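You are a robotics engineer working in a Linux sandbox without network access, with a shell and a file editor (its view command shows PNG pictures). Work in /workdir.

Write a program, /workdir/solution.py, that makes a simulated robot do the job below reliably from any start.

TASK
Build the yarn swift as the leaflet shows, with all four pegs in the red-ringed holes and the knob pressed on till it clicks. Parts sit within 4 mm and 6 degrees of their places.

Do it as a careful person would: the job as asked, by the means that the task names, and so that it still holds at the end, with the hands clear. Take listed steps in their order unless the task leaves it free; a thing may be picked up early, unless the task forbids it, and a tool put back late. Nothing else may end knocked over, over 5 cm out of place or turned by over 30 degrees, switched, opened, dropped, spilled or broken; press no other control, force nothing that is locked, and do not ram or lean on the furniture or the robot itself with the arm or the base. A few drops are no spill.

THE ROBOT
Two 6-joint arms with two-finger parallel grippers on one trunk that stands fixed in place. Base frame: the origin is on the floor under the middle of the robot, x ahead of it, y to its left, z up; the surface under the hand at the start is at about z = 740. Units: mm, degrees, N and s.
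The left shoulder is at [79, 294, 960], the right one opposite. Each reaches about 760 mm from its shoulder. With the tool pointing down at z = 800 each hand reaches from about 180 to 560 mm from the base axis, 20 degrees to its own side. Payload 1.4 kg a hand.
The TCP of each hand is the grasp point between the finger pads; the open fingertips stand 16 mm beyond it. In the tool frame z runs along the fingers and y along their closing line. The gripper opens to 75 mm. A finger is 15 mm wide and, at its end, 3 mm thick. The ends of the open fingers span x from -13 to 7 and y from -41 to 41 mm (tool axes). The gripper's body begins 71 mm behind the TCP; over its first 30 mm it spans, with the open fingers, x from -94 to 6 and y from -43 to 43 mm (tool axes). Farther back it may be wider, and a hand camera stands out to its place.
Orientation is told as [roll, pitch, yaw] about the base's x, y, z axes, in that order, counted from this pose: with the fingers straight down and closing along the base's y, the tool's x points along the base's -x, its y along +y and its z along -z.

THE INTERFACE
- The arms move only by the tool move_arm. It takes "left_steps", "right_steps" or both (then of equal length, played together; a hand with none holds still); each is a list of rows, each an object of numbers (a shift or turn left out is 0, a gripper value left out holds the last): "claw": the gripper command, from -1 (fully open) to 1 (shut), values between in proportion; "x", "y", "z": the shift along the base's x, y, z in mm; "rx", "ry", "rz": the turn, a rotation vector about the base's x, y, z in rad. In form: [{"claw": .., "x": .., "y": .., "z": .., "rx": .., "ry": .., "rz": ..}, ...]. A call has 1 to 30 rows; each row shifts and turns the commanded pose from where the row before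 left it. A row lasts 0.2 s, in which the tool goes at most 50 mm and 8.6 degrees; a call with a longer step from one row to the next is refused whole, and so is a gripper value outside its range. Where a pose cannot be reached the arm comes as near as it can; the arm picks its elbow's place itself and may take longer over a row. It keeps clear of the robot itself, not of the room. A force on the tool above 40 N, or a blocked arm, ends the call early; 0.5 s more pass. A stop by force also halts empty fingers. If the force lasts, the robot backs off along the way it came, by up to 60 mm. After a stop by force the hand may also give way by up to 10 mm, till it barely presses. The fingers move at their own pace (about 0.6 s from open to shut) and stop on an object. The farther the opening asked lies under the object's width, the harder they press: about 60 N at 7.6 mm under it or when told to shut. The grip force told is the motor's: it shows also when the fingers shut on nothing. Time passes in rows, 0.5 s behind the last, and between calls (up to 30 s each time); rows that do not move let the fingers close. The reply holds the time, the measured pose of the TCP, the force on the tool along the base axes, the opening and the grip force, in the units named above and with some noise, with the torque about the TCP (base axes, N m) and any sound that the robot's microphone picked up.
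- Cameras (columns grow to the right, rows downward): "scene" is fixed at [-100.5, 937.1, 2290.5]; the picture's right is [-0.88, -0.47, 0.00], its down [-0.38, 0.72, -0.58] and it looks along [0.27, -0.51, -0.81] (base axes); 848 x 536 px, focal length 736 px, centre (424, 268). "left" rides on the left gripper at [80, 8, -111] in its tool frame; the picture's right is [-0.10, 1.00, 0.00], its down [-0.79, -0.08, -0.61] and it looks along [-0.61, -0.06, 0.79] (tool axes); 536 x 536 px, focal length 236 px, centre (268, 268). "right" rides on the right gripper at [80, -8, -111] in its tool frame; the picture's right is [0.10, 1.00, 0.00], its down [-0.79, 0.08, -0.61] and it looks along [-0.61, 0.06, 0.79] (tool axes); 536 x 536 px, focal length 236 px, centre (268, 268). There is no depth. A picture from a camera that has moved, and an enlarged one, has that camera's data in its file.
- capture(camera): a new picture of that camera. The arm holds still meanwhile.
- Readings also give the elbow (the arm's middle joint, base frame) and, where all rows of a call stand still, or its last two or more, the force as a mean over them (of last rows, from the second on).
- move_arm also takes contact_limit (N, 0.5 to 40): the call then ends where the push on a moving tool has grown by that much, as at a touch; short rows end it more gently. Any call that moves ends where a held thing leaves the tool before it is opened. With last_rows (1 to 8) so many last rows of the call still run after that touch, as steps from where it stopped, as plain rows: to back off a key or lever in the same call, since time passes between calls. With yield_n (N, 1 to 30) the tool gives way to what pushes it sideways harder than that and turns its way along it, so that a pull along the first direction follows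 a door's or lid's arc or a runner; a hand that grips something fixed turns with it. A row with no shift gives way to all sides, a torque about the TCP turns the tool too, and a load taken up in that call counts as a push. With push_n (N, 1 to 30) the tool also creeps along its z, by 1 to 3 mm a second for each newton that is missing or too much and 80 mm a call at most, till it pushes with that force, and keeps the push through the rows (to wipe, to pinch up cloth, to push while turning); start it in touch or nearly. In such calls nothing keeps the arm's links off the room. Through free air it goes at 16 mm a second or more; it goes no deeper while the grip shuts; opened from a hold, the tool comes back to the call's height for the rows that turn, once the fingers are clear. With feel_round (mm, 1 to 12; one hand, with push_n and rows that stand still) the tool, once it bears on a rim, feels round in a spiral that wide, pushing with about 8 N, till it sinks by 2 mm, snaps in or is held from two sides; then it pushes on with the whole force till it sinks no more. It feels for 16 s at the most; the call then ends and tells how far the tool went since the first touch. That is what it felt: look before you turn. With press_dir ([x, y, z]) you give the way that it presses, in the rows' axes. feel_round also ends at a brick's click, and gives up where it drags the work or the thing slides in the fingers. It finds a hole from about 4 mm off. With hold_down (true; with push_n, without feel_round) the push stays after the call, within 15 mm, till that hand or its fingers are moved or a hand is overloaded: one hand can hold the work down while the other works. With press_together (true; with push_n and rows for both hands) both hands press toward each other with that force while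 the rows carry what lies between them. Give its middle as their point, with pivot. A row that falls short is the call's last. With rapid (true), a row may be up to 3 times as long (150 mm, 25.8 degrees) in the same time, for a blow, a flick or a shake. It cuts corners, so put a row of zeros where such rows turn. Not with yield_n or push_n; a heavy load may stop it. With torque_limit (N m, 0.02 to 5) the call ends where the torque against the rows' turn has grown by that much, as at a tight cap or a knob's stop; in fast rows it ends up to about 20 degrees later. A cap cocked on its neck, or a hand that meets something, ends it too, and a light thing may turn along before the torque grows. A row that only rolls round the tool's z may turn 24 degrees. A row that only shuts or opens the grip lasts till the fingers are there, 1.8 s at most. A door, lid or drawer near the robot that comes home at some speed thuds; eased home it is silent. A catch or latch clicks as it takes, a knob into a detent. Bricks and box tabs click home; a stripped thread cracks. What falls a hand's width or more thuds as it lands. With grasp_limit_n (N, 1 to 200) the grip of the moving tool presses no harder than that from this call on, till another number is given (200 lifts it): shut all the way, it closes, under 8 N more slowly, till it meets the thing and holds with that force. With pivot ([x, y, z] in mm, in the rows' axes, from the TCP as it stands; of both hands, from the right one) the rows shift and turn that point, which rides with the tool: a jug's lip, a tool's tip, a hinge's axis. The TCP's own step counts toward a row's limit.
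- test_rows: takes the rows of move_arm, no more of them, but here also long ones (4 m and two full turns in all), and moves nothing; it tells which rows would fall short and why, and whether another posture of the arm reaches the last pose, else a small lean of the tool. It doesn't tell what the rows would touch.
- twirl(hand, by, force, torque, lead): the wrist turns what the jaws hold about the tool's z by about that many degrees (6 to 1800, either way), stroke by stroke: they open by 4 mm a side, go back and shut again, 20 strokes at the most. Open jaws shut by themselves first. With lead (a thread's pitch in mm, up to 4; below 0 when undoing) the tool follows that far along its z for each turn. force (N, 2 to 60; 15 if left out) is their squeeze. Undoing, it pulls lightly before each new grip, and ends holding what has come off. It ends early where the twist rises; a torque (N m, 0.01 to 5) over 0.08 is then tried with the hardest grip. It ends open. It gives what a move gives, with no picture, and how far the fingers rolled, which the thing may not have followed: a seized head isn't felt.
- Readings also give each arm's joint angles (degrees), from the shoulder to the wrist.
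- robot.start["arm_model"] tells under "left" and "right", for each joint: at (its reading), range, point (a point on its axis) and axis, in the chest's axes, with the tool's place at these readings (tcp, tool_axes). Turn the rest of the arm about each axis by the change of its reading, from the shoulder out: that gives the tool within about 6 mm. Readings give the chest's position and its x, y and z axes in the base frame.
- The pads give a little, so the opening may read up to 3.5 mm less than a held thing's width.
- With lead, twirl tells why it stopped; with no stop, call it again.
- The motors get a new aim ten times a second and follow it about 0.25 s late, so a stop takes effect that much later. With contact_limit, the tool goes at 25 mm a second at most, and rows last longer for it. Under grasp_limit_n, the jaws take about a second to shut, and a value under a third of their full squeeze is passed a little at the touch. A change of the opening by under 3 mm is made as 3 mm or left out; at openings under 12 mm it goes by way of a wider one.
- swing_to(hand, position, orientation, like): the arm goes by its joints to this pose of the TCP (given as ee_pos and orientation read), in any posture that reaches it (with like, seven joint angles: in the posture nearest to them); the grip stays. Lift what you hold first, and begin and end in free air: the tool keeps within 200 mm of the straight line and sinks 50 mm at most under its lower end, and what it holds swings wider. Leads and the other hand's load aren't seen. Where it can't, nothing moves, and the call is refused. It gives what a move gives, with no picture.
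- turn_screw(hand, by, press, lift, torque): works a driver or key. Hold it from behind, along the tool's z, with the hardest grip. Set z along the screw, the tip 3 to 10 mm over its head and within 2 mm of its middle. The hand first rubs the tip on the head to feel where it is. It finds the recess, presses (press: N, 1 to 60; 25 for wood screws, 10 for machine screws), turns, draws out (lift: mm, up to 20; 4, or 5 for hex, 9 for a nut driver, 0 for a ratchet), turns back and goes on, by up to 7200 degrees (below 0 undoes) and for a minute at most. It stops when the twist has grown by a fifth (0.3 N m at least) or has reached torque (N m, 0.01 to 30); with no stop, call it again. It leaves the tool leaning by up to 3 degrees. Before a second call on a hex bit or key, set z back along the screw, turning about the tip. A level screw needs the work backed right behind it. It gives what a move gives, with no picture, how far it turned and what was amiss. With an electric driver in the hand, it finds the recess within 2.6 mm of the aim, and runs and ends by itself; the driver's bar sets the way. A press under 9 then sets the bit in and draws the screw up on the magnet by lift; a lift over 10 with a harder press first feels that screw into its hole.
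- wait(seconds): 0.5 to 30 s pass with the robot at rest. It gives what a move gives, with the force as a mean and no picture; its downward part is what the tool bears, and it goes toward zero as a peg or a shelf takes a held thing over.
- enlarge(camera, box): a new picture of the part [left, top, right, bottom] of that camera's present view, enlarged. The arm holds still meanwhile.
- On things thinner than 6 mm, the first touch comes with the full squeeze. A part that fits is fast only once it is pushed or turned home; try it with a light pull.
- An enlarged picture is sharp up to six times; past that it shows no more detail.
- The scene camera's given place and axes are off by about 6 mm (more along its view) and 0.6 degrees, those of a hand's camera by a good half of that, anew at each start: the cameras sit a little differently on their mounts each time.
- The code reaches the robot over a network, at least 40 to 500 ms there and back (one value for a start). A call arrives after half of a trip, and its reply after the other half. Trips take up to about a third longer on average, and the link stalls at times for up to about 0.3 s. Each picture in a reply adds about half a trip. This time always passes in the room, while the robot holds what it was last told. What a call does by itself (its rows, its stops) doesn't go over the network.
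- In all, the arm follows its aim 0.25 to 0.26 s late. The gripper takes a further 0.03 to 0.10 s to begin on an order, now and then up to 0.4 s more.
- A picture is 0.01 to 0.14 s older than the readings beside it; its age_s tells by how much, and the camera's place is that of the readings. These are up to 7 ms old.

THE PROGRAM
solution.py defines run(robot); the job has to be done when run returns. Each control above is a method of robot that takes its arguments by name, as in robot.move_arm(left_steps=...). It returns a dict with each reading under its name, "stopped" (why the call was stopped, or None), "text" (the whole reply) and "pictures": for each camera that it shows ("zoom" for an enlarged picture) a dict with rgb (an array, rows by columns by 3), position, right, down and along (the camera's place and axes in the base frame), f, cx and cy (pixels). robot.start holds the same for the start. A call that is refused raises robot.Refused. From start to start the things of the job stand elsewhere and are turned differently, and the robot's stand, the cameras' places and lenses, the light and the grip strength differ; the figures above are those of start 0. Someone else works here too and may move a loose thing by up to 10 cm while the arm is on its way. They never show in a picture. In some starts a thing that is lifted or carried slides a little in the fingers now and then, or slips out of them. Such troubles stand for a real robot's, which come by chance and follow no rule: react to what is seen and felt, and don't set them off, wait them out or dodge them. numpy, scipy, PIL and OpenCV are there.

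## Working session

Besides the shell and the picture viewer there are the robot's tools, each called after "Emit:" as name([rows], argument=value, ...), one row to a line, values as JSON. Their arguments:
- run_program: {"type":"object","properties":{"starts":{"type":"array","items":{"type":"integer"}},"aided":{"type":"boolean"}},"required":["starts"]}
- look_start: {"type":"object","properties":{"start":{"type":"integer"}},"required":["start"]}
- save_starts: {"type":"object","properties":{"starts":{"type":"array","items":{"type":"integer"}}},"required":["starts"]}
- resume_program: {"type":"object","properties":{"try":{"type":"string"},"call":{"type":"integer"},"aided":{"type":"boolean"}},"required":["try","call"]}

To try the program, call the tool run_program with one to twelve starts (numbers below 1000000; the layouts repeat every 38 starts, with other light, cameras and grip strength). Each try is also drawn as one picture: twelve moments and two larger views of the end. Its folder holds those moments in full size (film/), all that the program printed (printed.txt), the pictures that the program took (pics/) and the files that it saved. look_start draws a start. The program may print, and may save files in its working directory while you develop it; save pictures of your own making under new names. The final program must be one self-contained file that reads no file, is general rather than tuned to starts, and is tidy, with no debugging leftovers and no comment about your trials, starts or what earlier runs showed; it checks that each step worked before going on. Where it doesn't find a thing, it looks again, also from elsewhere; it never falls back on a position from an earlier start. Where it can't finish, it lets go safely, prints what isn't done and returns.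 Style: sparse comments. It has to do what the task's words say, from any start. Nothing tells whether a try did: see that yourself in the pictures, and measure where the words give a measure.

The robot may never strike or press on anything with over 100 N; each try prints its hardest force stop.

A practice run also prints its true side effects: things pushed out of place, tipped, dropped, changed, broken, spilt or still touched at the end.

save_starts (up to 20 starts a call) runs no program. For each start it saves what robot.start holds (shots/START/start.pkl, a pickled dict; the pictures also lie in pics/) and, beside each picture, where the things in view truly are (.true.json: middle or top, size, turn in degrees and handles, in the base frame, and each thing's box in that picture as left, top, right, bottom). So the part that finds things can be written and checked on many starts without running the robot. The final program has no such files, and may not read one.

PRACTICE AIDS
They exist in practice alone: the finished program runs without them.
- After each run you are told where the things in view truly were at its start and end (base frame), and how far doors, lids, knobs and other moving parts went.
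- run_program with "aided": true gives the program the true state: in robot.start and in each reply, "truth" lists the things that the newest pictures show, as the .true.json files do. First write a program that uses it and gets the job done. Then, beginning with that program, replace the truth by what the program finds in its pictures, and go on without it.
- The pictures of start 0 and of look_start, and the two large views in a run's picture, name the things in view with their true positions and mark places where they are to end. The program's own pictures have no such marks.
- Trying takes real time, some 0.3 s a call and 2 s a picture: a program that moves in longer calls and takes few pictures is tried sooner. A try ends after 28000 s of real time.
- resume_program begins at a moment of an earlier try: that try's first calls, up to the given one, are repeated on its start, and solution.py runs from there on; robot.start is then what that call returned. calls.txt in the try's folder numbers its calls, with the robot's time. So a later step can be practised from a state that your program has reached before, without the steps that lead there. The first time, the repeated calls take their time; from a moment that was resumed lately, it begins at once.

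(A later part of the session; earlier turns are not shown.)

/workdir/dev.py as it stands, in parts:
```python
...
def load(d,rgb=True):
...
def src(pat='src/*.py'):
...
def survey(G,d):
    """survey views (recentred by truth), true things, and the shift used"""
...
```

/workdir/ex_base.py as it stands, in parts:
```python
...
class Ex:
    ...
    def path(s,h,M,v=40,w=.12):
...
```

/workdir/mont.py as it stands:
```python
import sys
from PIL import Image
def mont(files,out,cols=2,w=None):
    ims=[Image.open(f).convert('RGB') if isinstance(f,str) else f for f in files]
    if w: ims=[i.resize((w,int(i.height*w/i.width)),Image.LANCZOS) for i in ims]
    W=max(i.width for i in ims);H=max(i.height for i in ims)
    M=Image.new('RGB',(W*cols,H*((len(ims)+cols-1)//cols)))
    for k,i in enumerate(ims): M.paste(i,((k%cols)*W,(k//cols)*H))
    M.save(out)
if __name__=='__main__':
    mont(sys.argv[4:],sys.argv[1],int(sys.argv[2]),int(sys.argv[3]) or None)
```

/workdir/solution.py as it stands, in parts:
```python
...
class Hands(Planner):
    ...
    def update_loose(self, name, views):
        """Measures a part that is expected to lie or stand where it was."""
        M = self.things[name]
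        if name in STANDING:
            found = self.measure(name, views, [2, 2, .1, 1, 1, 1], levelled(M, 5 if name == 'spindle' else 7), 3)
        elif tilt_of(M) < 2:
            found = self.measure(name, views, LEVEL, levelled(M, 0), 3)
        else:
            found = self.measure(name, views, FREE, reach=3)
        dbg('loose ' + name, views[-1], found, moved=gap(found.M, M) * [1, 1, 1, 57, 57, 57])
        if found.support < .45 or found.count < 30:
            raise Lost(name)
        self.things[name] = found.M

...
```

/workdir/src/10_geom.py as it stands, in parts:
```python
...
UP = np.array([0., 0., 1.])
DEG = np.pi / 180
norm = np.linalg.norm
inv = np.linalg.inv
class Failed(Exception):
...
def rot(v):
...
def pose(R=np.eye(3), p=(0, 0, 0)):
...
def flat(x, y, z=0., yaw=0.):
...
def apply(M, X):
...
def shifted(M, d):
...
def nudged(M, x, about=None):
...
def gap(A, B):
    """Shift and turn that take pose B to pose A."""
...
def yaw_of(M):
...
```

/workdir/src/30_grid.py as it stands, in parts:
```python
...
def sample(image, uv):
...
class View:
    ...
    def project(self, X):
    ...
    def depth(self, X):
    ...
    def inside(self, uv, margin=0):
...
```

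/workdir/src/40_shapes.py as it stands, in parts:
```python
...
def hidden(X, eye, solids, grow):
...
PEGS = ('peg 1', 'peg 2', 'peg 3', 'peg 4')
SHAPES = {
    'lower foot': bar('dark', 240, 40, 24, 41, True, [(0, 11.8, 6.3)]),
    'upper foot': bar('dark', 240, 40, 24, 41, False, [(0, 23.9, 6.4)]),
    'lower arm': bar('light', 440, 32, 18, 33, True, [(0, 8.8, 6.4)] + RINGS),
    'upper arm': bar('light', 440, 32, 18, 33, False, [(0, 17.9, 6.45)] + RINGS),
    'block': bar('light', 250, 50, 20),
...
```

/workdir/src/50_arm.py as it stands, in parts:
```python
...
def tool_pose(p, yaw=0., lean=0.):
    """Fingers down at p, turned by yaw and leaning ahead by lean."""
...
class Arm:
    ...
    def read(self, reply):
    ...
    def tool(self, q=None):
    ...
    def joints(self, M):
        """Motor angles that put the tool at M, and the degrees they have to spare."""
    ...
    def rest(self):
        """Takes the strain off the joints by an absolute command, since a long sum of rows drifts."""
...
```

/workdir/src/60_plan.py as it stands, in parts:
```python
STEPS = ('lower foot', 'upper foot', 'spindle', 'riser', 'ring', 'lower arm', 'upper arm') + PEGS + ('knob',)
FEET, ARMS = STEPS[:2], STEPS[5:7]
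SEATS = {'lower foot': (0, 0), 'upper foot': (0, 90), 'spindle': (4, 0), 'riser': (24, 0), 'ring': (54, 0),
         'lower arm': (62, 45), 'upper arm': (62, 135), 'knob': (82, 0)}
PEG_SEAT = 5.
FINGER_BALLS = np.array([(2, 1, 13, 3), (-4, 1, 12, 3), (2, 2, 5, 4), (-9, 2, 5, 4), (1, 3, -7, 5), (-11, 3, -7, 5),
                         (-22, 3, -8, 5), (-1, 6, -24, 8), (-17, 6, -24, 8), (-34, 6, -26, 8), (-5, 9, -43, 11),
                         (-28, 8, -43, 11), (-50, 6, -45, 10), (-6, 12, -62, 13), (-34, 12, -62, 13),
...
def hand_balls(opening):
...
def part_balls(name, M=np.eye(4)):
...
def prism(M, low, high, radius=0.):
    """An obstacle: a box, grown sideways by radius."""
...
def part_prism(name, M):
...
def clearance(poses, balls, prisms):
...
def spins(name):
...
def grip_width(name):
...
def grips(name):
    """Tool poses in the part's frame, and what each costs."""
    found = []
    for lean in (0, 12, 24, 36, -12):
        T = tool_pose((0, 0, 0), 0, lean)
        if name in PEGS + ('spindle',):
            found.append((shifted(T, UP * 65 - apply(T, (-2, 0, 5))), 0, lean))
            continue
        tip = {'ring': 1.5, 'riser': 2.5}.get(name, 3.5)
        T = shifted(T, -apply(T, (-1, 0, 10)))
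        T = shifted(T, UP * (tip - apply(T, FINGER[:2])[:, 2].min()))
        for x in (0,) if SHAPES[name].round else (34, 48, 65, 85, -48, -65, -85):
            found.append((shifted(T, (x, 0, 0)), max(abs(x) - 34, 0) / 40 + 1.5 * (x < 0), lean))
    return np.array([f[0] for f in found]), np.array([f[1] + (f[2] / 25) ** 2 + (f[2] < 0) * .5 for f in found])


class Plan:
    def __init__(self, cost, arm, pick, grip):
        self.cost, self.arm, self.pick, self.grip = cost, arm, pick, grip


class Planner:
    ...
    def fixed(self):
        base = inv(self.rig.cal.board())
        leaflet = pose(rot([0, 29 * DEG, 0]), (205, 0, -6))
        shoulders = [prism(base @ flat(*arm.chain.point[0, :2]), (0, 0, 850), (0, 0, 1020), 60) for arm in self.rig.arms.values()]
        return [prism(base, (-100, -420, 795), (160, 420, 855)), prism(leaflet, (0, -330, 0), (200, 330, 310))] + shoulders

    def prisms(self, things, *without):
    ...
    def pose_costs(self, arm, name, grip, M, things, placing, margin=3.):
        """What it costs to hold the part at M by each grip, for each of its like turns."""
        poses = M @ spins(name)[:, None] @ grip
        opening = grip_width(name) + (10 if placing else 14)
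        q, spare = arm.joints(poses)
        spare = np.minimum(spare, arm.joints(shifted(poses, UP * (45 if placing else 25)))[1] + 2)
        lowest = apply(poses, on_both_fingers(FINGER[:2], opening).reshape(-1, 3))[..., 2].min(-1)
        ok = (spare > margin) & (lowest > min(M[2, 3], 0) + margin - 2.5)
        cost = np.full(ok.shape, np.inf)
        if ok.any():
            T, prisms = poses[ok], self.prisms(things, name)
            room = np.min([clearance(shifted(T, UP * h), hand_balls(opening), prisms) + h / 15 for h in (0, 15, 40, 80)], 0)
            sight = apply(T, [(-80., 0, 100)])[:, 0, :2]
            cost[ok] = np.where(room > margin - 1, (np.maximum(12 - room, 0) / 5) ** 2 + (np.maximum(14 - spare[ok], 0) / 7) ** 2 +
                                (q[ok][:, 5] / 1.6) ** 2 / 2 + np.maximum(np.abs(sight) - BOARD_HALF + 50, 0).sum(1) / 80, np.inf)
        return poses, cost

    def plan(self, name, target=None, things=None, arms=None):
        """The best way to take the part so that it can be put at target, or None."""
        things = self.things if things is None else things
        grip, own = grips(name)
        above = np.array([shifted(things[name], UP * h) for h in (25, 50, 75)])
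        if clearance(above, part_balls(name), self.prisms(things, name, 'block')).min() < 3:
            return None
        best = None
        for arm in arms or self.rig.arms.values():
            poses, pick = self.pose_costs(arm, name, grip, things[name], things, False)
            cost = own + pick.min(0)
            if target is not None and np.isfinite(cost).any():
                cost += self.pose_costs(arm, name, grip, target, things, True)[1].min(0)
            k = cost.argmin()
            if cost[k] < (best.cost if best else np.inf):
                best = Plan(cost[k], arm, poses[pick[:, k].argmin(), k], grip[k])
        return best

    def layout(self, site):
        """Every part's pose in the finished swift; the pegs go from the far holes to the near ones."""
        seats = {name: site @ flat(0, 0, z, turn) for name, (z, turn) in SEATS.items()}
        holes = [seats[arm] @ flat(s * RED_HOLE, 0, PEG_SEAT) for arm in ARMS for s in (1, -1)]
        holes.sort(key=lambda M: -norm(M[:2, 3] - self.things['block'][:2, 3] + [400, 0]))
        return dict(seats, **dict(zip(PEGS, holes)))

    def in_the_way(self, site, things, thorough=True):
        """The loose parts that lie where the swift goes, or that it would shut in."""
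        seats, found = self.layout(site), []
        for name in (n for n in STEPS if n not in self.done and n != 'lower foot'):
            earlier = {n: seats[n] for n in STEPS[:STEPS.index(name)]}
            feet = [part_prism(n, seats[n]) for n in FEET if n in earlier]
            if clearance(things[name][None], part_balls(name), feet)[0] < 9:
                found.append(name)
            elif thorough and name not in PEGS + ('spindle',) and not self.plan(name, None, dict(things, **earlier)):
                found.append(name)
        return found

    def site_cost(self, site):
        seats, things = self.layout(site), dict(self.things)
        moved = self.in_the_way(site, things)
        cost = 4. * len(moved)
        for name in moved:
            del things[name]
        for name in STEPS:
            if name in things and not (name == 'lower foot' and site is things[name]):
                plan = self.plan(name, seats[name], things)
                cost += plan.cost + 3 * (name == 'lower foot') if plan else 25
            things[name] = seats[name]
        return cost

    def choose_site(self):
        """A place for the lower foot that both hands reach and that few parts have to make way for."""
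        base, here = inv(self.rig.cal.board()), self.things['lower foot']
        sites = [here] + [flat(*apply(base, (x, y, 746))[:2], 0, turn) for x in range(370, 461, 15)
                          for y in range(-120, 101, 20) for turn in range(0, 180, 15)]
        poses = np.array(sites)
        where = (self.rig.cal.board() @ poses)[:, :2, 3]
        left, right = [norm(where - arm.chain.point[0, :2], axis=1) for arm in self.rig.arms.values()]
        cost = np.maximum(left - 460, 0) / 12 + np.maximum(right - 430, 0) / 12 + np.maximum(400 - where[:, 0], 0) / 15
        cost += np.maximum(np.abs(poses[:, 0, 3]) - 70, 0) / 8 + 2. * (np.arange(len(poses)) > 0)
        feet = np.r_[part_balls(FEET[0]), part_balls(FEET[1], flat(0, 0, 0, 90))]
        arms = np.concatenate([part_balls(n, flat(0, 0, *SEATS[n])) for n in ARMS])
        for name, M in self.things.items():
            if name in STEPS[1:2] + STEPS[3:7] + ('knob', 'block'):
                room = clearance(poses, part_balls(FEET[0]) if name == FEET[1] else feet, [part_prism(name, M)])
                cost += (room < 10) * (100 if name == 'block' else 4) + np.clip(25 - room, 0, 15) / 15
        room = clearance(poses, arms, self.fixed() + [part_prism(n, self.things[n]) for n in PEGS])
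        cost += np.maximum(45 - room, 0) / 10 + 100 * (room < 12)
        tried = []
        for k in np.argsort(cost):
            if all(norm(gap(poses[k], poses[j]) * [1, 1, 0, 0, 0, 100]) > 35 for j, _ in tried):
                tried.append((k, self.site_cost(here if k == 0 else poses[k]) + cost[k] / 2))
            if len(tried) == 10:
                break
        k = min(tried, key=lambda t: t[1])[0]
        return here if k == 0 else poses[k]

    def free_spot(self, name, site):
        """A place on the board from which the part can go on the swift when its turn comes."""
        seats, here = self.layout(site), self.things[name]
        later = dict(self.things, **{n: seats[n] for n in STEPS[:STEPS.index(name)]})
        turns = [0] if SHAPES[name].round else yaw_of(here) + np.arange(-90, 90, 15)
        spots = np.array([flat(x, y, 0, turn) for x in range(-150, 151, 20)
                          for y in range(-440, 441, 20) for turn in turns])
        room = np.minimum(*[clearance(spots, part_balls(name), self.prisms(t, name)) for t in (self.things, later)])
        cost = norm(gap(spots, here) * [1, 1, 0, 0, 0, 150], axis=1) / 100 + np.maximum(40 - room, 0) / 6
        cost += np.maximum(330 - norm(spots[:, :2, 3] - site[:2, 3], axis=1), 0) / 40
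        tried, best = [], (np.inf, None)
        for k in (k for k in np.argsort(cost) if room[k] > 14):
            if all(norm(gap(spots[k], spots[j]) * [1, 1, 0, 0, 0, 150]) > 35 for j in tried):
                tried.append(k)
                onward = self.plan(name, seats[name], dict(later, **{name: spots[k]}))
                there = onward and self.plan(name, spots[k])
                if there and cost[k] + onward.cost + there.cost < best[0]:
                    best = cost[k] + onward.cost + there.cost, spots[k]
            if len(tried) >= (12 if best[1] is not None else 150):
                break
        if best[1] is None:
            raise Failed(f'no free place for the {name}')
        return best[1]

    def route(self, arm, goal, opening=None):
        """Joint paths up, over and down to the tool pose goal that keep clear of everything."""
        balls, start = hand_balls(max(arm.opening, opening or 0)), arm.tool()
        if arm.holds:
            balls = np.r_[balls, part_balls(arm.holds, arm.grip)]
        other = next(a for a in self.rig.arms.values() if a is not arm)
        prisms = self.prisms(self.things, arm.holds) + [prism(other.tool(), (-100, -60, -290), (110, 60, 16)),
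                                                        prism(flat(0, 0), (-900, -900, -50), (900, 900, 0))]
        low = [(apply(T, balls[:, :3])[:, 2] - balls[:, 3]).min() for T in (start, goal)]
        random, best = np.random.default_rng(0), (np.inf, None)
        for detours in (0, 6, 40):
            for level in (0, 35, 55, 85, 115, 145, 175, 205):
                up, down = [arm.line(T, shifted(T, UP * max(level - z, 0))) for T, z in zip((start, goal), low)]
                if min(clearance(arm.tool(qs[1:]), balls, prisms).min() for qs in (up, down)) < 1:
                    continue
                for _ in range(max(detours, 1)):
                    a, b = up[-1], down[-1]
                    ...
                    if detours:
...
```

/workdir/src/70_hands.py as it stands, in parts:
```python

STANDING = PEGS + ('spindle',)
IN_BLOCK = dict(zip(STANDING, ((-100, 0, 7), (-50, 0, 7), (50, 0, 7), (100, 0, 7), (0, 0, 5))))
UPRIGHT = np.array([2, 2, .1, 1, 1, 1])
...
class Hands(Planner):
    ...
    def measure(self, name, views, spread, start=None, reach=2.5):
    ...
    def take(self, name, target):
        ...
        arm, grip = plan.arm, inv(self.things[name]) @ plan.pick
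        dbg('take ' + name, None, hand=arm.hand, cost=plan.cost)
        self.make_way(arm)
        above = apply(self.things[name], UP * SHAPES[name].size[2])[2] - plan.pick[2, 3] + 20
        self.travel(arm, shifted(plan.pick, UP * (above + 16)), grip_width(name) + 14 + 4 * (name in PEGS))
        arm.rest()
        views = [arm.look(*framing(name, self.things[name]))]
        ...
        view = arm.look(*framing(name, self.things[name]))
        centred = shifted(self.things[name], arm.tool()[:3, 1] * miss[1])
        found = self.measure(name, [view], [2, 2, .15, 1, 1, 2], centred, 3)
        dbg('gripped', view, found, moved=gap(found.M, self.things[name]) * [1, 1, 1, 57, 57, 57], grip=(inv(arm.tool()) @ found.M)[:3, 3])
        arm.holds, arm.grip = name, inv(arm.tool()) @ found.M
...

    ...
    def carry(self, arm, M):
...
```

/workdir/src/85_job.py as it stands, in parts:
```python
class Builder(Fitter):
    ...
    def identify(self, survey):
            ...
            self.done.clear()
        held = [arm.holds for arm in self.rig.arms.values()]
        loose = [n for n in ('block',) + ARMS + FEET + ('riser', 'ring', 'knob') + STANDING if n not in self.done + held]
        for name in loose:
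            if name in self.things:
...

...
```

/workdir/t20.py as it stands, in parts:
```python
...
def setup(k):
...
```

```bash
    def choose_hole(self, peg):
        """Of the free red holes, the one that is hardest to reach past other pegs."""
        free = [(a, s) for a in ARMS for s in (1, -1) if (a, s) not in [self.holes[n] for n in self.done if n in PEGS]]
        near = self.things['block'][:2, 3] - [400, 0]
        self.holes[peg] = max(free, key=lambda h: norm(apply(self.things[h[0]], (h[1] * RED_HOLE, 0, 0))[:2] - near))

    def skew(self):
        """By how much the arms are turned from their place over the feet."""
        return np.mean([wrap(yaw_of(self.things[n]) - yaw_of(self.things[FEET[0]]) - SEATS[n][1], 180) for n in ARMS])

    def turn_arms(self):
        """Takes an arm loosely between the fingers and swings it to its place."""
        turn = -np.clip(self.skew(), -25, 25)
        arm, name, grip = self.plan_swing(turn)
        dbg('SWING', None, turn=turn, hand=arm.hand, name=name, x=grip[0, 3])
        self.make_way(arm)
        self.travel(arm, shifted(self.things[name] @ grip, UP * 45), 52)
        arm.rest()
        self.update_arms(name, [arm.look()])
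        start = self.things[name] @ grip
        arm.move(shifted(start, UP * 28), start, speed=50)
        self.update_arms(name, [arm.look()])
        arm.settle(self.things[name] @ grip, 2.5, 2)
        arm.claw(36)
        for _ in range(3):
            self.update_arms(name, [arm.look()])
            dbg('skew', None, skew=self.skew())
            if abs(self.skew()) < 1.2:
                break
            turns = np.linspace(0, -np.clip(self.skew(), -25, 25), 5)[1:]
            goals = [self.things[name] @ flat(0, 0, 0, t) @ grip for t in turns]
            arm.move(*goals, speed=25, free=False)
            self.move_along([n for n in self.done if n in ARMS + PEGS], goals[-1] @ inv(self.things[name] @ grip))
        arm.claw(52)
        arm.move(shifted(arm.tool(), UP * 45), speed=50)

    def build(self):
        """Goes through the leaflet's steps, and takes stock again after any trouble and at the end."""
        for _ in range(12):
            try:
                self.take_stock()
                if not self.remaining() and abs(self.skew()) < 3:
                    return True
                self.make_room()
                for name in self.remaining():
                    if name in PEGS:
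                        self.choose_hole(name)
                    self.fit_in(name)
                if abs(self.skew()) > 2:
                    self.turn_arms()
            except Failed as trouble:
                print('Trouble:', trouble)
                dbg('TROUBLE', None, e=str(trouble))
                self.back_off()
        return False

    def back_off(self):
        """Frees the hands from whatever they touch."""
        for arm in self.rig.arms.values():
            name = arm.holds
            if name and arm.opening < grip_width(name) - 5:
                self.things[name], arm.holds = arm.held(), None
            try:
                arm.relax()
                if arm.tool()[2, 3] < 190:
                    if not arm.holds:
                        arm.claw(min(arm.opening + 10, 75))
                    arm.move(shifted(arm.tool(), UP * min(70, 205 - arm.tool()[2, 3])), speed=50, free=False)
                arm.rest()
            except Failed as trouble:
                print('Trouble:', trouble)
            if arm.holds:
                self.things[name] = arm.held()
E
python - <<'E'
s=open('/workdir/src/80_fit.py').read()
s=s.replace('''        if not self.seated(name, [arm.look(*framing(name, self.things[name]))]):
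''','''        views = [arm.look(*framing(name, self.things[name]))]
        self.update_support(name, views)
        if not self.at_seat(name, views):
''').replace("def seated(self, name, views):","def at_seat(self, name, views):").replace('''whether it is."""
        self.update_support(name, views)
''','''whether it is."""
''')
open('/workdir/src/80_fit.py','w').write(s)
E
cat t21.py
```

```text
from t20 import *
for k in map(int,sys.argv[1:]) if sys.argv[1:] else range(26):
    P,B=setup(k);site=P.choose_site();seats=P.layout(site);out=[];t0=time.time()
    park={h:inv(B)@tool_pose((250,s*500,965),s*35) for h,s in zip(HANDS,(1,-1))}
    def go(a,T,tag):
        r=P.route(a,T);a.q=r[2][-1];zs=a.tool(np.concatenate(r))[:,2,3];return int(zs.max())
    for h,a in P.rig.arms.items(): a.q=a.joints(park[h])[0]
    def carry(n,M):
        p=P.plan(n,M)
        if not p: out.append('NOPLAN '+n);return
        a=p.arm;a.opening=grip_width(n)+14
        try:
            go(a,shifted(p.pick,UP*50),'');a.q=a.joints(shifted(p.pick,UP*25))[0];a.holds,a.grip=n,inv(p.grip);a.opening-=14
            poses,c=P.pose_costs(a,n,p.grip[None],M,P.things,True);T=poses[c[:,0].argmin(),0]
            top=max(94-M[2,3],0) if n in('riser','ring')+ARMS else 25
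            z=go(a,shifted(T,UP*(top+30)),'');out.append(f'{a.hand[0]}{z}')
            a.holds=None;P.things[n]=M;a.q=a.joints(shifted(T,UP*60))[0];a.opening+=14;go(a,park[a.hand],'')
        except Failed as e: out.append(f'{n}:{e}');a.holds=None;P.things[n]=M;a.q=a.joints(park[a.hand])[0]
    for n in P.in_the_way(site,P.things):
        try: M=P.free_spot(n,site);out.append('%s->%s'%(n,np.r_[M[:2,3]-P.things[n][:2,3],yaw_of(M)-yaw_of(P.things[n])].astype(int)));carry(n,M)
        except Failed as e: out.append(str(e))
    for n in STEPS:
        if not(n=='lower foot' and site is P.things[n]): carry(n,seats[n])
        P.done.append(n)
    print(k,'%.0fs'%(time.time()-t0),' '.join(out),flush=True)
```

```bash
cd /workdir && python - <<'E'
s=open('src/60_plan.py').read()
def rep(a,b):
    global s
    assert s.count(a)==1,a
    s=s.replace(a,b)
rep("PEG_SEAT = 5.\n","PEG_SEAT = 5.\nLEAFLET = pose(rot([0, 29 * DEG, 0]), (205, 0, TABLE_Z))\n")
rep("        leaflet = pose(rot([0, 29 * DEG, 0]), (205, 0, -6))\n","")
rep("prism(leaflet,","prism(LEAFLET,")
rep('''/ 80, np.inf)
        return poses, cost
''','''/ 80, np.inf)
            if placing and name == 'upper foot':
                cost[ok] += 3 * np.sin(2 * q[ok][:, 5]) ** 2
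        return poses, cost
''')
rep('''        if clearance(above, part_balls(name), self.prisms(things, name, 'block')).min() < 3:
''','''        if clearance(above, part_balls(name), self.prisms(things, name, 'block', *self.bearing(name, things))).min() < 3:
''')
rep('''    def plan(self, name,''','''    def bearing(self, name, things):
        """The parts of the swift that this one is stuck on or in."""
        return [n for n in self.done if things[name][2, 3] > 3 and
                clearance(things[name][None], part_balls(name), [part_prism(n, things[n])])[0] < 0]

    def plan(self, name,''')
rep('''things=None, arms=None):''','''things=None):''')
rep('''for arm in arms or self.rig''','''for arm in self.rig''')
rep('''    def in_the_way(self, site, things, thorough=True):''','''    def in_the_way(self, site, things):''')
rep('''        for name in (n for n in STEPS if n not in self.done and n != 'lower foot'):
''','''        held = [arm.holds for arm in self.rig.arms.values()]
        for name in (n for n in STEPS[1:] if n not in self.done + held + list(STANDING) and things[n][2, 3] < 10):
''')
rep('''            elif thorough and name not in PEGS + ('spindle',) and not self.plan(name, None, dict(things, **earlier)):
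''','''            elif not self.plan(name, seats[name], dict(things, **earlier)) and self.plan(name, None, things):
''')
rep('''        cost = 4. * len(moved)
''','''        cost = sum(8. if name in ARMS else 4. for name in moved)
''')
rep('''        """A place for the lower foot that both hands reach and that few parts have to make way for."""
''','''        """A place for the lower foot that both hands reach and that few parts have to make way for, and the moves to it."""
''')
rep('''cost += (room < 10) * (100 if name == 'block' else 4) + np''','''cost += (room < 10) * (100 if name == 'block' else 8 if name in ARMS else 4) + np''')
a=s.index("        tried = []\n");b=s.index("        turns = [0] if SHAPES")
s=s[:a]+'''        tried = []
        for k in np.argsort(cost)[:800]:
            if all(norm(gap(poses[k], poses[j]) * [1, 1, 0, 0, 0, 100]) > 30 for j, _ in tried):
                tried.append((k, self.site_cost(sites[k]) + cost[k] / 2))
                if len(tried) % 14 == 0:
                    for j, _ in sorted(tried[-14:], key=lambda t: t[1])[:6]:
                        try:
                            return sites[j], self.clearing(sites[j])
                        except Failed:
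                            continue
        raise Failed('no room for the swift')

    def clearing(self, site):
        """The moves that free the site and bring the lower foot there."""
        things, moves = dict(self.things), []
        for name in self.in_the_way(site, things):
            things[name] = self.free_spot(name, site, things)
            moves.append((name, things[name]))
        if not self.done and site is not things[FEET[0]]:
            if not self.plan(FEET[0], site, things):
                raise Failed('no hand can move the lower foot')
            moves.append((FEET[0], site))
        return moves

    def free_spot(self, name, site, things):
        """A place on the board from which the part can go on the swift when its turn comes."""
        seats, here = self.layout(site), things[name]
        later = dict(things, **{n: seats[n] for n in STEPS[:STEPS.index(name)]})
'''+s[b:]
rep("for t in (self.things, later)])","for t in (things, later)])")
rep("there = onward and self.plan(name, spots[k])","there = onward and self.plan(name, spots[k], things)")
rep("(12 if best[1] is not None else 150)","(12 if best[1] is not None else 60)")
rep('''    def route(self,''','''    def plan_swing(self, turn):
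        """The arm, the swift's arm and the grip on it for swinging the arms by turn."""
        best = (np.inf, None)
        grips = np.array([shifted(tool_pose((x, 0, 16), 0, lean), UP * abs(lean) / 12) for lean in (0, 12, 24, -12)
                          for x in (-205, -110, -85, 85, 110, 205)])
        swung = {n: flat(*self.things['spindle'][:2, 3], 0, turn) @ shifted(M, -self.things['spindle'][:3, 3] * [1, 1, 0])
                 for n, M in self.things.items() if n in ARMS + PEGS}
        for arm in self.rig.arms.values():
            for name in ARMS:
                cost = sum(self.pose_costs(arm, name, grips, things[name], things, False)[1]
                           for things in (self.things, dict(self.things, **swung))) + 200 / np.abs(grips[:, 0, 3])
                i, k = np.unravel_index(cost.argmin(), cost.shape)
                if cost[i, k] < best[0]:
                    best = cost[i, k], (arm, name, spins(name)[i] @ grips[k])
        if best[1] is None:
            raise Failed('no hand can swing the arms')
        return best[1]

    def route(self,''')
rep("FEET, ARMS = STEPS[:2], STEPS[5:7]\n","FEET, ARMS, STANDING = STEPS[:2], STEPS[5:7], PEGS + ('spindle',)\n")
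rep("if name in PEGS + ('spindle',):\n            found","if name in STANDING:\n            found")
open('src/60_plan.py','w').write(s)
s=open('src/70_hands.py').read()
rep("STANDING = PEGS + ('spindle',)\n","")
open('src/70_hands.py','w').write(s)
s=open('t21.py').read()
s=s.replace("P,B=setup(k);site=P.choose_site();seats=P.layout(site);out=[];t0=time.time()","P,B=setup(k);t0=time.time();site,moves=P.choose_site();seats=P.layout(site);out=['%s %d'%((B@site)[:2,3].astype(int),yaw_of(site))]")
a=s.index("    for n in P.in_the_way");b=s.index("        P.done.append(n)")
s=s[:a]+"    for n,M in moves: out.append(n+'>');carry(n,M)\n    out.append('|')\n    for n in STEPS:\n        if n!='lower foot': carry(n,seats[n])\n"+s[b:]
s=s.replace("out.append(f'{a.hand[0]}{z}')","out.append(f'{a.hand[0]}{p.cost:.0f}')").replace("    print(k,","    a,n,g=P.plan_swing(6);out.append('sw %s %d'%(a.hand[0],g[0,3]))\n    print(k,")
open('t21.py','w').write(s)
E
cat t20.py; export OMP_NUM_THREADS=1; python t21.py 0 1 2 3 4 5 6 7 8 9 10 11 12 > o1.txt 2>&1 & python t21.py 13 14 15 16 17 18 19 20 21 22 23 24 25 > o2.txt 2>&1; wait; cat o1.txt o2.txt | cut -c1-200
```

```text
from dev import *
exec(src('src/[1-6]*.py'))
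L=pickle.load(open('layouts.pkl','rb'))
class R: pass
def setup(k):
    r=R();r.start=pickle.load(open(f'shots/{k}/start.pkl','rb'));B,things=L[k];rig=Rig(r,B);P=Planner(rig);P.things=dict(things);return P,B
if __name__=='__main__':
  for k in map(int,sys.argv[1:]) if sys.argv[1:] else range(26):
    P,B=setup(k);t=time.time();site=P.choose_site();S=B@site
    seats=P.layout(site);th=dict(P.things);mv=P.in_the_way(site,th);out=[]
    for n in mv: del th[n]
    for n in STEPS:
        if n in th:
            p=P.plan(n,seats[n],th);out.append('%s%.1f/%d'%(p.arm.hand[0],p.cost,round(np.arcsin(p.grip[0,2])/DEG)) if p else 'NONE')
        else: out.append('-')
        th[n]=seats[n]
    print(k,'%.0fs'%(time.time()-t),S[:2,3].astype(int),int(yaw_of(S)),'stay'*(site is P.things['lower foot']),mv,' '.join(out),flush=True)
0 12s [400 -40] 150 lower foot> l2 | l1 r0 l4 l4 l1 r1 r2 r1 r0 r0 l2 sw r 205
1 13s [385 -20] 89 lower foot> r3 | l4 r0 l4 l6 l1 r1 r2 r0 r0 r0 l2 sw l 109
2 14s [400 -20] 74 knob> l0 lower foot> r0 | l3 r0 l4 l4 l0 r1 r4 r1 r0 r0 l2 sw r 109
3 12s [415 -40] 14 upper arm> r1 lower foot> r2 | l5 r0 l5 l4 l1 r1 r2 r1 r0 r0 l3 sw l 205
4 10s [430 -40] 104 lower foot> l3 | l4 r0 l5 l5 l1 r1 r3 r2 r0 r0 l2 sw l 109
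5 14s [400 -80] 104 upper arm> r0 lower foot> r0 | l3 r0 r5 l4 l1 r0 r2 r1 r0 r0 l2 sw l -204
6 12s [400 100] 104 knob> l0 lower foot> l1 | l5 r1 l5 l4 l0 r2 l1 l2 r1 r0 l2 sw l -204
7 15s [ 400 -120] 150 upper arm> r1 lower foot> r1 | l2 r0 l5 l4 l2 r1 r1 r0 r0 r0 r2 sw r 205
8 14s [400  80] 89 ring> l0 lower foot> l0 | l4 r1 l4 l4 l0 r2 l1 r1 r2 r0 l2 sw r 109
9 10s [400 -20] 104 lower foot> l1 | NOPLAN upper foot r0 l2 l4 l1 NOPLAN upper arm r4 r1 r0 r0 l1 sw l 109
10 15s [400 -60] 104 lower foot> r0 | l3 r0 l4 l5 l1 r0 r2 r2 r0 r0 l2 sw l -204
11 14s [385 -20] 104 knob> l0 lower foot> l0 | l3 r0 l4 l4 l0 r1 r2 r1 r0 r0 l2 sw l -204
12 14s [415   0] 104 lower foot> l2 | l4 r0 l4 l4 l1 r1 l3 r2 r0 r0 l2 sw l -204
13 13s [460   0] 89 lower foot> r2 | l5 r0 l4 r4 l1 r2 l3 r3 r1 r0 l3 sw l 109
14 13s [400 -40] 150 upper arm> r1 knob> l1 lower foot> r5 | l1 r0 l4 l6 l1 r1 r2 r1 r0 r0 l2 sw r 205
15 12s [400 -80] 104 lower foot> r1 | l2 r0 l4 l4 l1 r1 r2 r2 r0 r0 r2 sw l 109
16 13s [370 -20] 165 upper arm> r1 lower foot> l1 | NOPLAN upper foot r0 l2 l4 l1 r2 l2 r0 r0 r0 l4 sw r 205
17 11s [400 -40] 104 lower arm> l1 lower foot> r1 | l3 r0 l4 l6 l2 r1 r2 r1 r0 r0 l3 sw l -204
18 11s [400 -40] 150 upper arm> r0 lower foot> l1 | l1 r0 l4 l6 l1 r1 r2 r1 r0 r0 l2 sw r 205
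19 11s [400  20] 44 upper arm> r1 lower foot> l2 | l3 r0 l4 l5 l1 r1 l3 r2 r0 r0 l2 sw l 205
20 13s [400  80] 74 knob> l2 lower foot> l0 | l1 r1 l4 l4 l0 r2 l2 r2 r1 r0 l2 sw r 109
21 14s [400 -40] 150 upper arm> r1 lower foot> l0 | l1 r0 l5 l4 l1 r1 r2 r1 r0 r0 l2 sw r 205
22 15s [415 -40] 89 upper foot> l7 upper arm> r0 lower foot> r2 | l5 r0 l5 l4 l1 r1 r2 r1 r0 r0 l2 sw l 109
23 14s [385 -20] 14 lower foot> r0 | l3 r0 l4 l4 NOPLAN lower arm r1 r2 r1 r0 r0 l1 sw l 109
24 14s [400 -20] 150 lower foot> r0 | l1 r0 l4 l4 l1 r1 r4 r1 r0 r0 l2 sw r 205
25 15s [423 -63] -89 ring> r0 | l6 r0 l4 r4 r1 r1 r3 r2 r0 r0 l3 sw l -110
```

```bash
cd /workdir && cat > t44.py <<'E'
from t20 import *
for k,n in ((9,'upper foot'),(9,'upper arm'),(16,'upper foot'),(23,'lower arm')):
    P,B=setup(k);M=P.things[n];print(k,n,(B@M)[:3,3],yaw_of(B@M),'board',B[:2,3],'plan',P.plan(n) and P.plan(n).cost)
    above=np.array([shifted(M,UP*h) for h in (0,25,50,75)]);print(' above',clearance(above,part_balls(n),P.prisms(P.things,n,'block')),clearance(above,part_balls(n),P.fixed()))
    g,own=grips(n)
    for a in P.rig.arms.values():
        poses=M@spins(n)[:,None]@g;sp=a.joints(poses)[1];room=clearance(poses,hand_balls(grip_width(n)+14),P.prisms(P.things,n))
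        print('  ',a.hand,'spare',sp.max().round(),'room where reachable',room[sp>3].max().round(1) if (sp>3).any() else None,np.isfinite(P.pose_costs(a,n,g,M,P.things,False)[1]).sum())
E
python t44.py; python mont.py pics/b.png 3 500 shots/{9,16,23}/pics/000_scene.png
```

```text
9 upper foot [595. 414. 746.] -32.99999999999438 board [478.  89.] plan None
 above [-10.8    1.32  13.44  25.56] [-10.8    1.32  13.44  25.56]
   left spare 59.0 room where reachable 60.0 14
   right spare -371.0 room where reachable None 0
9 upper arm [ 610. -110.  746.] -84.9999999999837 board [478.  89.] plan None
 above [47.63 58.15 60.   60.  ] [47.63 58.15 60.   60.  ]
   left spare -31.0 room where reachable None 0
   right spare -26.0 room where reachable None 0
16 upper foot [624. 400. 746.] -91.99999999998472 board [481.  95.] plan None
 above [44.22 55.4  60.   60.  ] [44.22 55.4  60.   60.  ]
   left spare -23.0 room where reachable None 0
   right spare -201.0 room where reachable None 0
23 lower arm [205. 301. 746.] -92.99999999998495 board [381. -20.] plan None
 above [28.69 21.77 17.86 17.86] [39.18 21.77 17.86 17.86]
   left spare 31.0 room where reachable -0.1 0
   right spare 69.0 room where reachable -10.2 0
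```

View /workdir/pics/b.png

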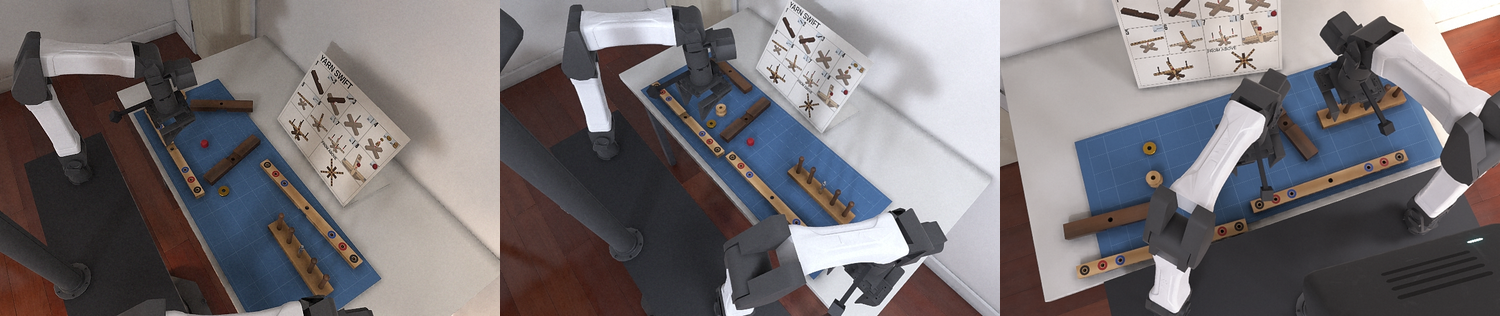

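```bash
cd /workdir && python - <<'E'
import json,glob
o=[]
for k in range(26):
    for f in glob.glob(f'shots/{k}/pics/*.true.json'):
        t=json.load(open(f));t=t if isinstance(t,list) else t.get('things',t)
        l=[x for x in t if 'leaflet' in x['name']];b=[x for x in t if 'board' in x['name']]
        if l and b: o.append((k,l[0]['centre'][0]-b[0]['centre'][0],l[0]['centre'][1]-b[0]['centre'][1],l[0]['yaw'],l[0]['size']));break
print(o)
E
python - <<'E'
import sys;sys.path.insert(0,'/workdir')
from dev import *
G={};exec(src()+open('dev_rec.py').read(),G);globals().update({k:v for k,v in G.items() if k not in('load','pic','src')})
ims=[]
for d in (1,2,3,4,5,6,7,8,10,11,12,14):
    j,views,mid=survey(G,'013_start%d'%d)
    X=apply(LEAFLET,np.stack(np.meshgrid(0.,np.arange(-340,340,2.),np.arange(-30,120,2.),indexing='ij'),-1)[0].transpose(1,0,2)[::-1,::-1]);best=np.zeros(X.shape,'u1');w=np.zeros(X.shape[:2])
    for v in views:
        uv=v.project(X);k=(v.inside(uv)&(v.depth(X)>50)&~hidden(X.reshape(-1,3),v.C[:3,3],v.screens,2).reshape(w.shape))/norm(X-v.C[:3,3],axis=-1)
        m=k>w;best[m]=sample(v.rgb,uv)[m];w[m]=k[m]
    best[:,[45,170,295]]=(255,0,0);ims.append(Image.fromarray(best))
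mont(ims,'pics/b.png',4)
E
```

```text
[(6, 327.0, -12.0, -83.0, [420.0, 193.0, 265.0]), (15, 301.0, 101.0, -91.0, [420.0, 193.0, 265.0])]Traceback (most recent call last):
  File "<stdin>", line 6, in <module>
  File "/workdir/dev.py", line 58, in survey
    j=restore(G,d,notes[k]['call']+1,log,notes)
  File "/workdir/dev.py", line 44, in restore
    r=R();r.start=log[0][2];j=G['Builder'](G['Rig'](r,G['flat'](430,20,746)));n=[n for n in notes if n['call']<call and 'state' in n][-1]
                              ~~~~~~~~~~~~^^^^^^^^^^^^^^^^^^^^^^^^^^^^^^^^^^^
  File "<string>", line 1728, in __init__
  File "<string>", line 904, in __init__
AttributeError: 'Rig' object has no attribute 'start'
```

View /workdir/pics/b.png

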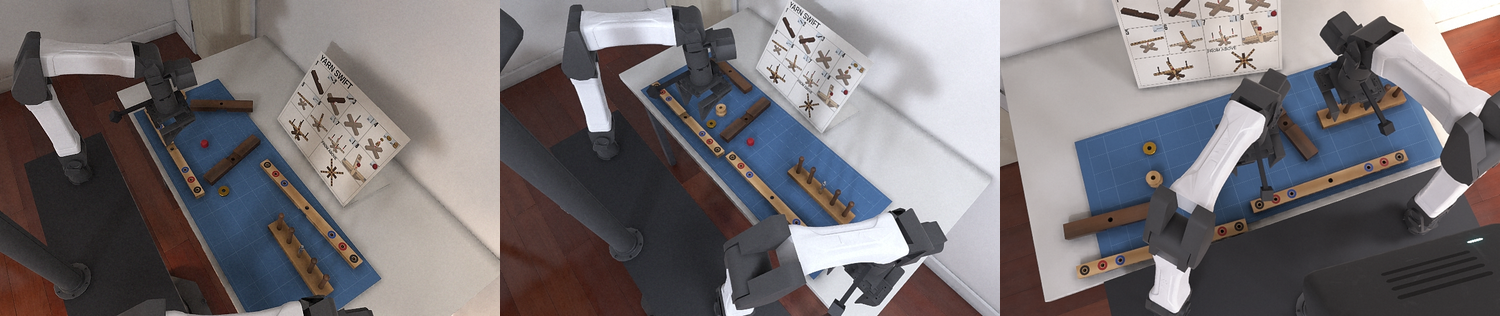

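```bash
cd /workdir && sed -i "s/G\['Builder'\](G\['Rig'\](r,G\['flat'\](430,20,746)))/G['Builder'](r)/" dev.py && python - <<'E'
s=open('src/60_plan.py').read()
def rep(a,b):
    global s
    assert s.count(a)==1,a
    s=s.replace(a,b)
rep('''class Plan:
    def __init__(self, cost, arm, pick, grip):
        self.cost, self.arm, self.pick, self.grip = cost, arm, pick, grip
''','''def rolled(name, angle):
    """A bar tipped on one long edge, as the fingers tip it when they close on it aslant."""
    return nudged(np.eye(4), np.r_[0, 0, 0, angle * DEG, 0, 0], np.array([0, -np.sign(angle) * grip_width(name) / 2, 0]))


class Plan:
    """pick: the tool's pose for taking the part; roll: by how much the part tips then."""

    def __init__(self, cost, arm, pick, roll):
        self.cost, self.arm, self.pick, self.roll = cost, arm, pick, roll
''')
a=s.index("        above = np.array([shifted(things[name]");b=s.index("    def layout(")
s=s[:a]+'''        above = np.array([shifted(things[name], UP * h) for h in (25, 50, 75)])
        over = [part_prism(n, things[n]) for n in things if n not in [name, 'block'] + self.bearing(name, things)]
        if clearance(above, part_balls(name), over).min() < 3:
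            return None
        best, onward = None, {}
        for roll in (0,) if SHAPES[name].round else (0, 9, -9, 17, -17):
            extra = abs(roll) / 3
            for arm in self.rig.arms.values() if best is None or best.cost > extra + 5 else ():
                poses, pick = self.pose_costs(arm, name, grip, things[name] @ rolled(name, roll), things, False)
                cost = own + pick.min(0) + extra
                if target is not None and np.isfinite(cost).any():
                    if arm not in onward:
                        onward[arm] = self.pose_costs(arm, name, grip, target, things, True)[1].min(0)
                    cost += onward[arm]
                k = cost.argmin()
                if cost[k] < (best.cost if best else np.inf):
                    best = Plan(cost[k], arm, poses[pick[:, k].argmin(), k], roll)
        return best

'''+s[b:]
rep('''                if min(clearance(arm.tool(qs[1:]), balls, prisms).min() for qs in (up, down)) < 1:
                    continue
''','''                rooms = [clearance(arm.tool(qs), balls, prisms) for qs in (up, down)]
                if any(room[1:].min() < min(1, room[0] - 1) for room in rooms):
                    continue
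''')
rep("ok = (spare > margin) & (lowest > min(M[2, 3], 0) + margin - 2.5)","ok = (spare > margin) & (lowest > min(M[2, 3], 0) + margin - 3)")
rep('''        cost += np.maximum(np.abs(poses[:, 0, 3]) - 70, 0) / 8 + 2. * (np.arange(len(poses)) > 0)
''','''        cost += np.maximum(np.abs(poses[:, 0, 3]) - 70, 0) / 8 + 2. * (np.arange(len(poses)) > 0)
        outward = where - self.rig.arms['left'].chain.point[0, :2]
        cost += 1.5 * np.sin(2 * (np.arctan2(outward[:, 1], outward[:, 0]) - yaw_of(poses) * DEG)) ** 2
''')
open('src/60_plan.py','w').write(s)
s=open('src/70_hands.py').read()
rep("grip_width(name) + 14 + 4 * (name in PEGS))\n        arm.rest()","grip_width(name) + 14 + 4 * (name in PEGS) + abs(plan.roll) / 3)\n        arm.rest()")
rep('''        centred = shifted(self.things[name], arm.tool()[:3, 1] * miss[1])
        found = self.measure(name, [view], [2, 2, .15, 1, 1, 2], centred, 3)
''','''        centred = shifted(self.things[name] @ rolled(name, plan.roll), arm.tool()[:3, 1] * miss[1])
        found = self.measure(name, [view], [2, 2, .15 + abs(plan.roll) / 6, 1, 1, 2], centred, 3)
''')
rep("hand=arm.hand, cost=plan.cost)","hand=arm.hand, cost=plan.cost, roll=plan.roll)")
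open('src/70_hands.py','w').write(s)
s=open('t21.py').read()
s=s.replace("        a=p.arm;","        p.grip=inv(P.things[n]@rolled(n,p.roll))@p.pick\n        if p.roll: out.append('roll%d'%p.roll)\n        a=p.arm;")
s=s.replace("poses,c=P.pose_costs(a,n,p.grip[None],M,P.things,True)","poses,c=P.pose_costs(a,n,p.grip[None],M,P.things,True,-2)")
open('t21.py','w').write(s)
E
export OMP_NUM_THREADS=1; python t21.py 0 1 2 3 4 5 6 7 8 9 10 11 12 > o1.txt 2>&1 & python t21.py 13 14 15 16 17 18 19 20 21 22 23 24 25 > o2.txt 2>&1; wait; cat o1.txt o2.txt | sed 's/lower foot/LF/;s/upper /U/' | cut -c1-150
```

```text
0 11s [400 -40] 150 LF> l2 | l1 r0 l4 l4 l1 r1 r2 r1 r0 r0 l2 sw r 205
1 14s [385 -20] 89 LF> r3 | l4 r0 l4 l6 l1 r1 r2 r0 r0 r0 l2 sw l 109
2 14s [400 -20] 74 knob> l0 LF> r0 | l3 r0 l4 l4 l0 r1 r4 r1 r0 r0 l2 sw r 109
3 13s [400 -60] 59 Uarm> r1 LF> r2 | l3 r0 l5 l4 l1 r1 r2 r1 r0 r0 l3 sw r -204
4 11s [415 -20] 89 LF> l3 | l4 r0 l5 l5 l1 r1 NOPLAN peg 1 r1 r0 r0 l2 sw l 109
5 17s [400 -80] 104 Uarm> r0 LF> r0 | l3 r0 r5 l4 l1 r0 r2 r1 r0 r0 l2 sw l -204
6 13s [400 100] 104 knob> l0 LF> l1 | l5 r1 l5 l4 l0 r2 l1 l2 r1 r0 l2 sw l -204
7 15s [400 -80] 150 Uarm> r1 LF> r0 | l1 r0 l5 l4 l2 r1 r2 r0 r0 r0 l4 sw r 205
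8 14s [400  80] 89 ring> l0 LF> l0 | l4 r1 l4 l4 l0 r2 l1 r1 r2 r0 l2 sw r 109
9 15s [400   0] 150 ring> l0 Uarm> roll9 r8 LF> l1 | l3 r0 l4 l4 l1 r2 l2 r1 r0 r0 l2 sw r 205
10 14s [400 -60] 104 LF> r0 | l3 r0 l4 l5 l1 r0 r2 r2 r0 r0 l2 sw l -204
11 14s [385 -20] 104 knob> l0 LF> l0 | l3 r0 l4 l4 l0 r1 r2 r1 r0 r0 l2 sw l -204
12 13s [415  20] 119 LF> l2 | l2 r0 l4 l4 l1 r1 l2 r3 r0 r0 l2 sw l -204
13 14s [445  20] 74 ring> l0 LF> r2 | l3 r0 l4 l4 l1 r2 l3 r2 r1 r0 l3 sw r 109
14 14s [400 -40] 150 Uarm> r1 knob> l1 LF> r5 | l1 r0 l4 l6 l1 r1 r2 r1 r0 r0 l2 sw r 205
15 11s [400 -80] 104 LF> r1 | l2 r0 l4 l4 l1 r1 r2 r2 r0 r0 r2 sw l 109
16 19s [400   0] 150 Uarm> r0 knob> l0 LF> l1 | roll9 l6 r0 l4 l4 l1 r1 l2 r1 r0 r0 l2 sw r 205
17 12s [415   0] 44 lower arm> l1 LF> r0 | l1 r0 l4 l6 l2 r1 r2 r3 r0 r0 l3 sw r -204
18 13s [400 -40] 150 Uarm> r0 LF> l1 | l1 r0 l4 l6 l1 r1 r2 r1 r0 r0 l2 sw r 205
19 15s [400  20] 44 Uarm> r1 LF> l2 | l3 r0 l4 l5 l1 r1 l3 r2 r0 r0 l2 sw l 205
20 12s [400  80] 74 knob> l2 LF> l0 | l1 r1 l4 l4 l0 r2 l2 r2 r1 r0 l2 sw r 109
21 13s [400 -40] 150 Uarm> r1 LF> l0 | l1 r0 l5 l4 l1 r1 r2 r1 r0 r0 l2 sw r 205
22 13s [415 -40] 0 Uarm> r1 LF> r2 | roll9 l8 r0 l5 l4 l1 r1 r2 r1 r0 r0 l2 sw l 109
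23 16s [385 -20] 14 LF> r0 | l3 r0 l4 l4 roll-9 l4 r1 r2 r1 r0 r0 l2 sw l 205
24 14s [400 -20] 150 LF> r0 | l1 r0 l4 l4 l1 r1 r4 r1 r0 r0 l2 sw r 205
25 14s [423 -63] -89 ring> r0 | l6 r0 l4 r4 r1 r1 r3 r2 r0 r0 l3 sw l -110
```

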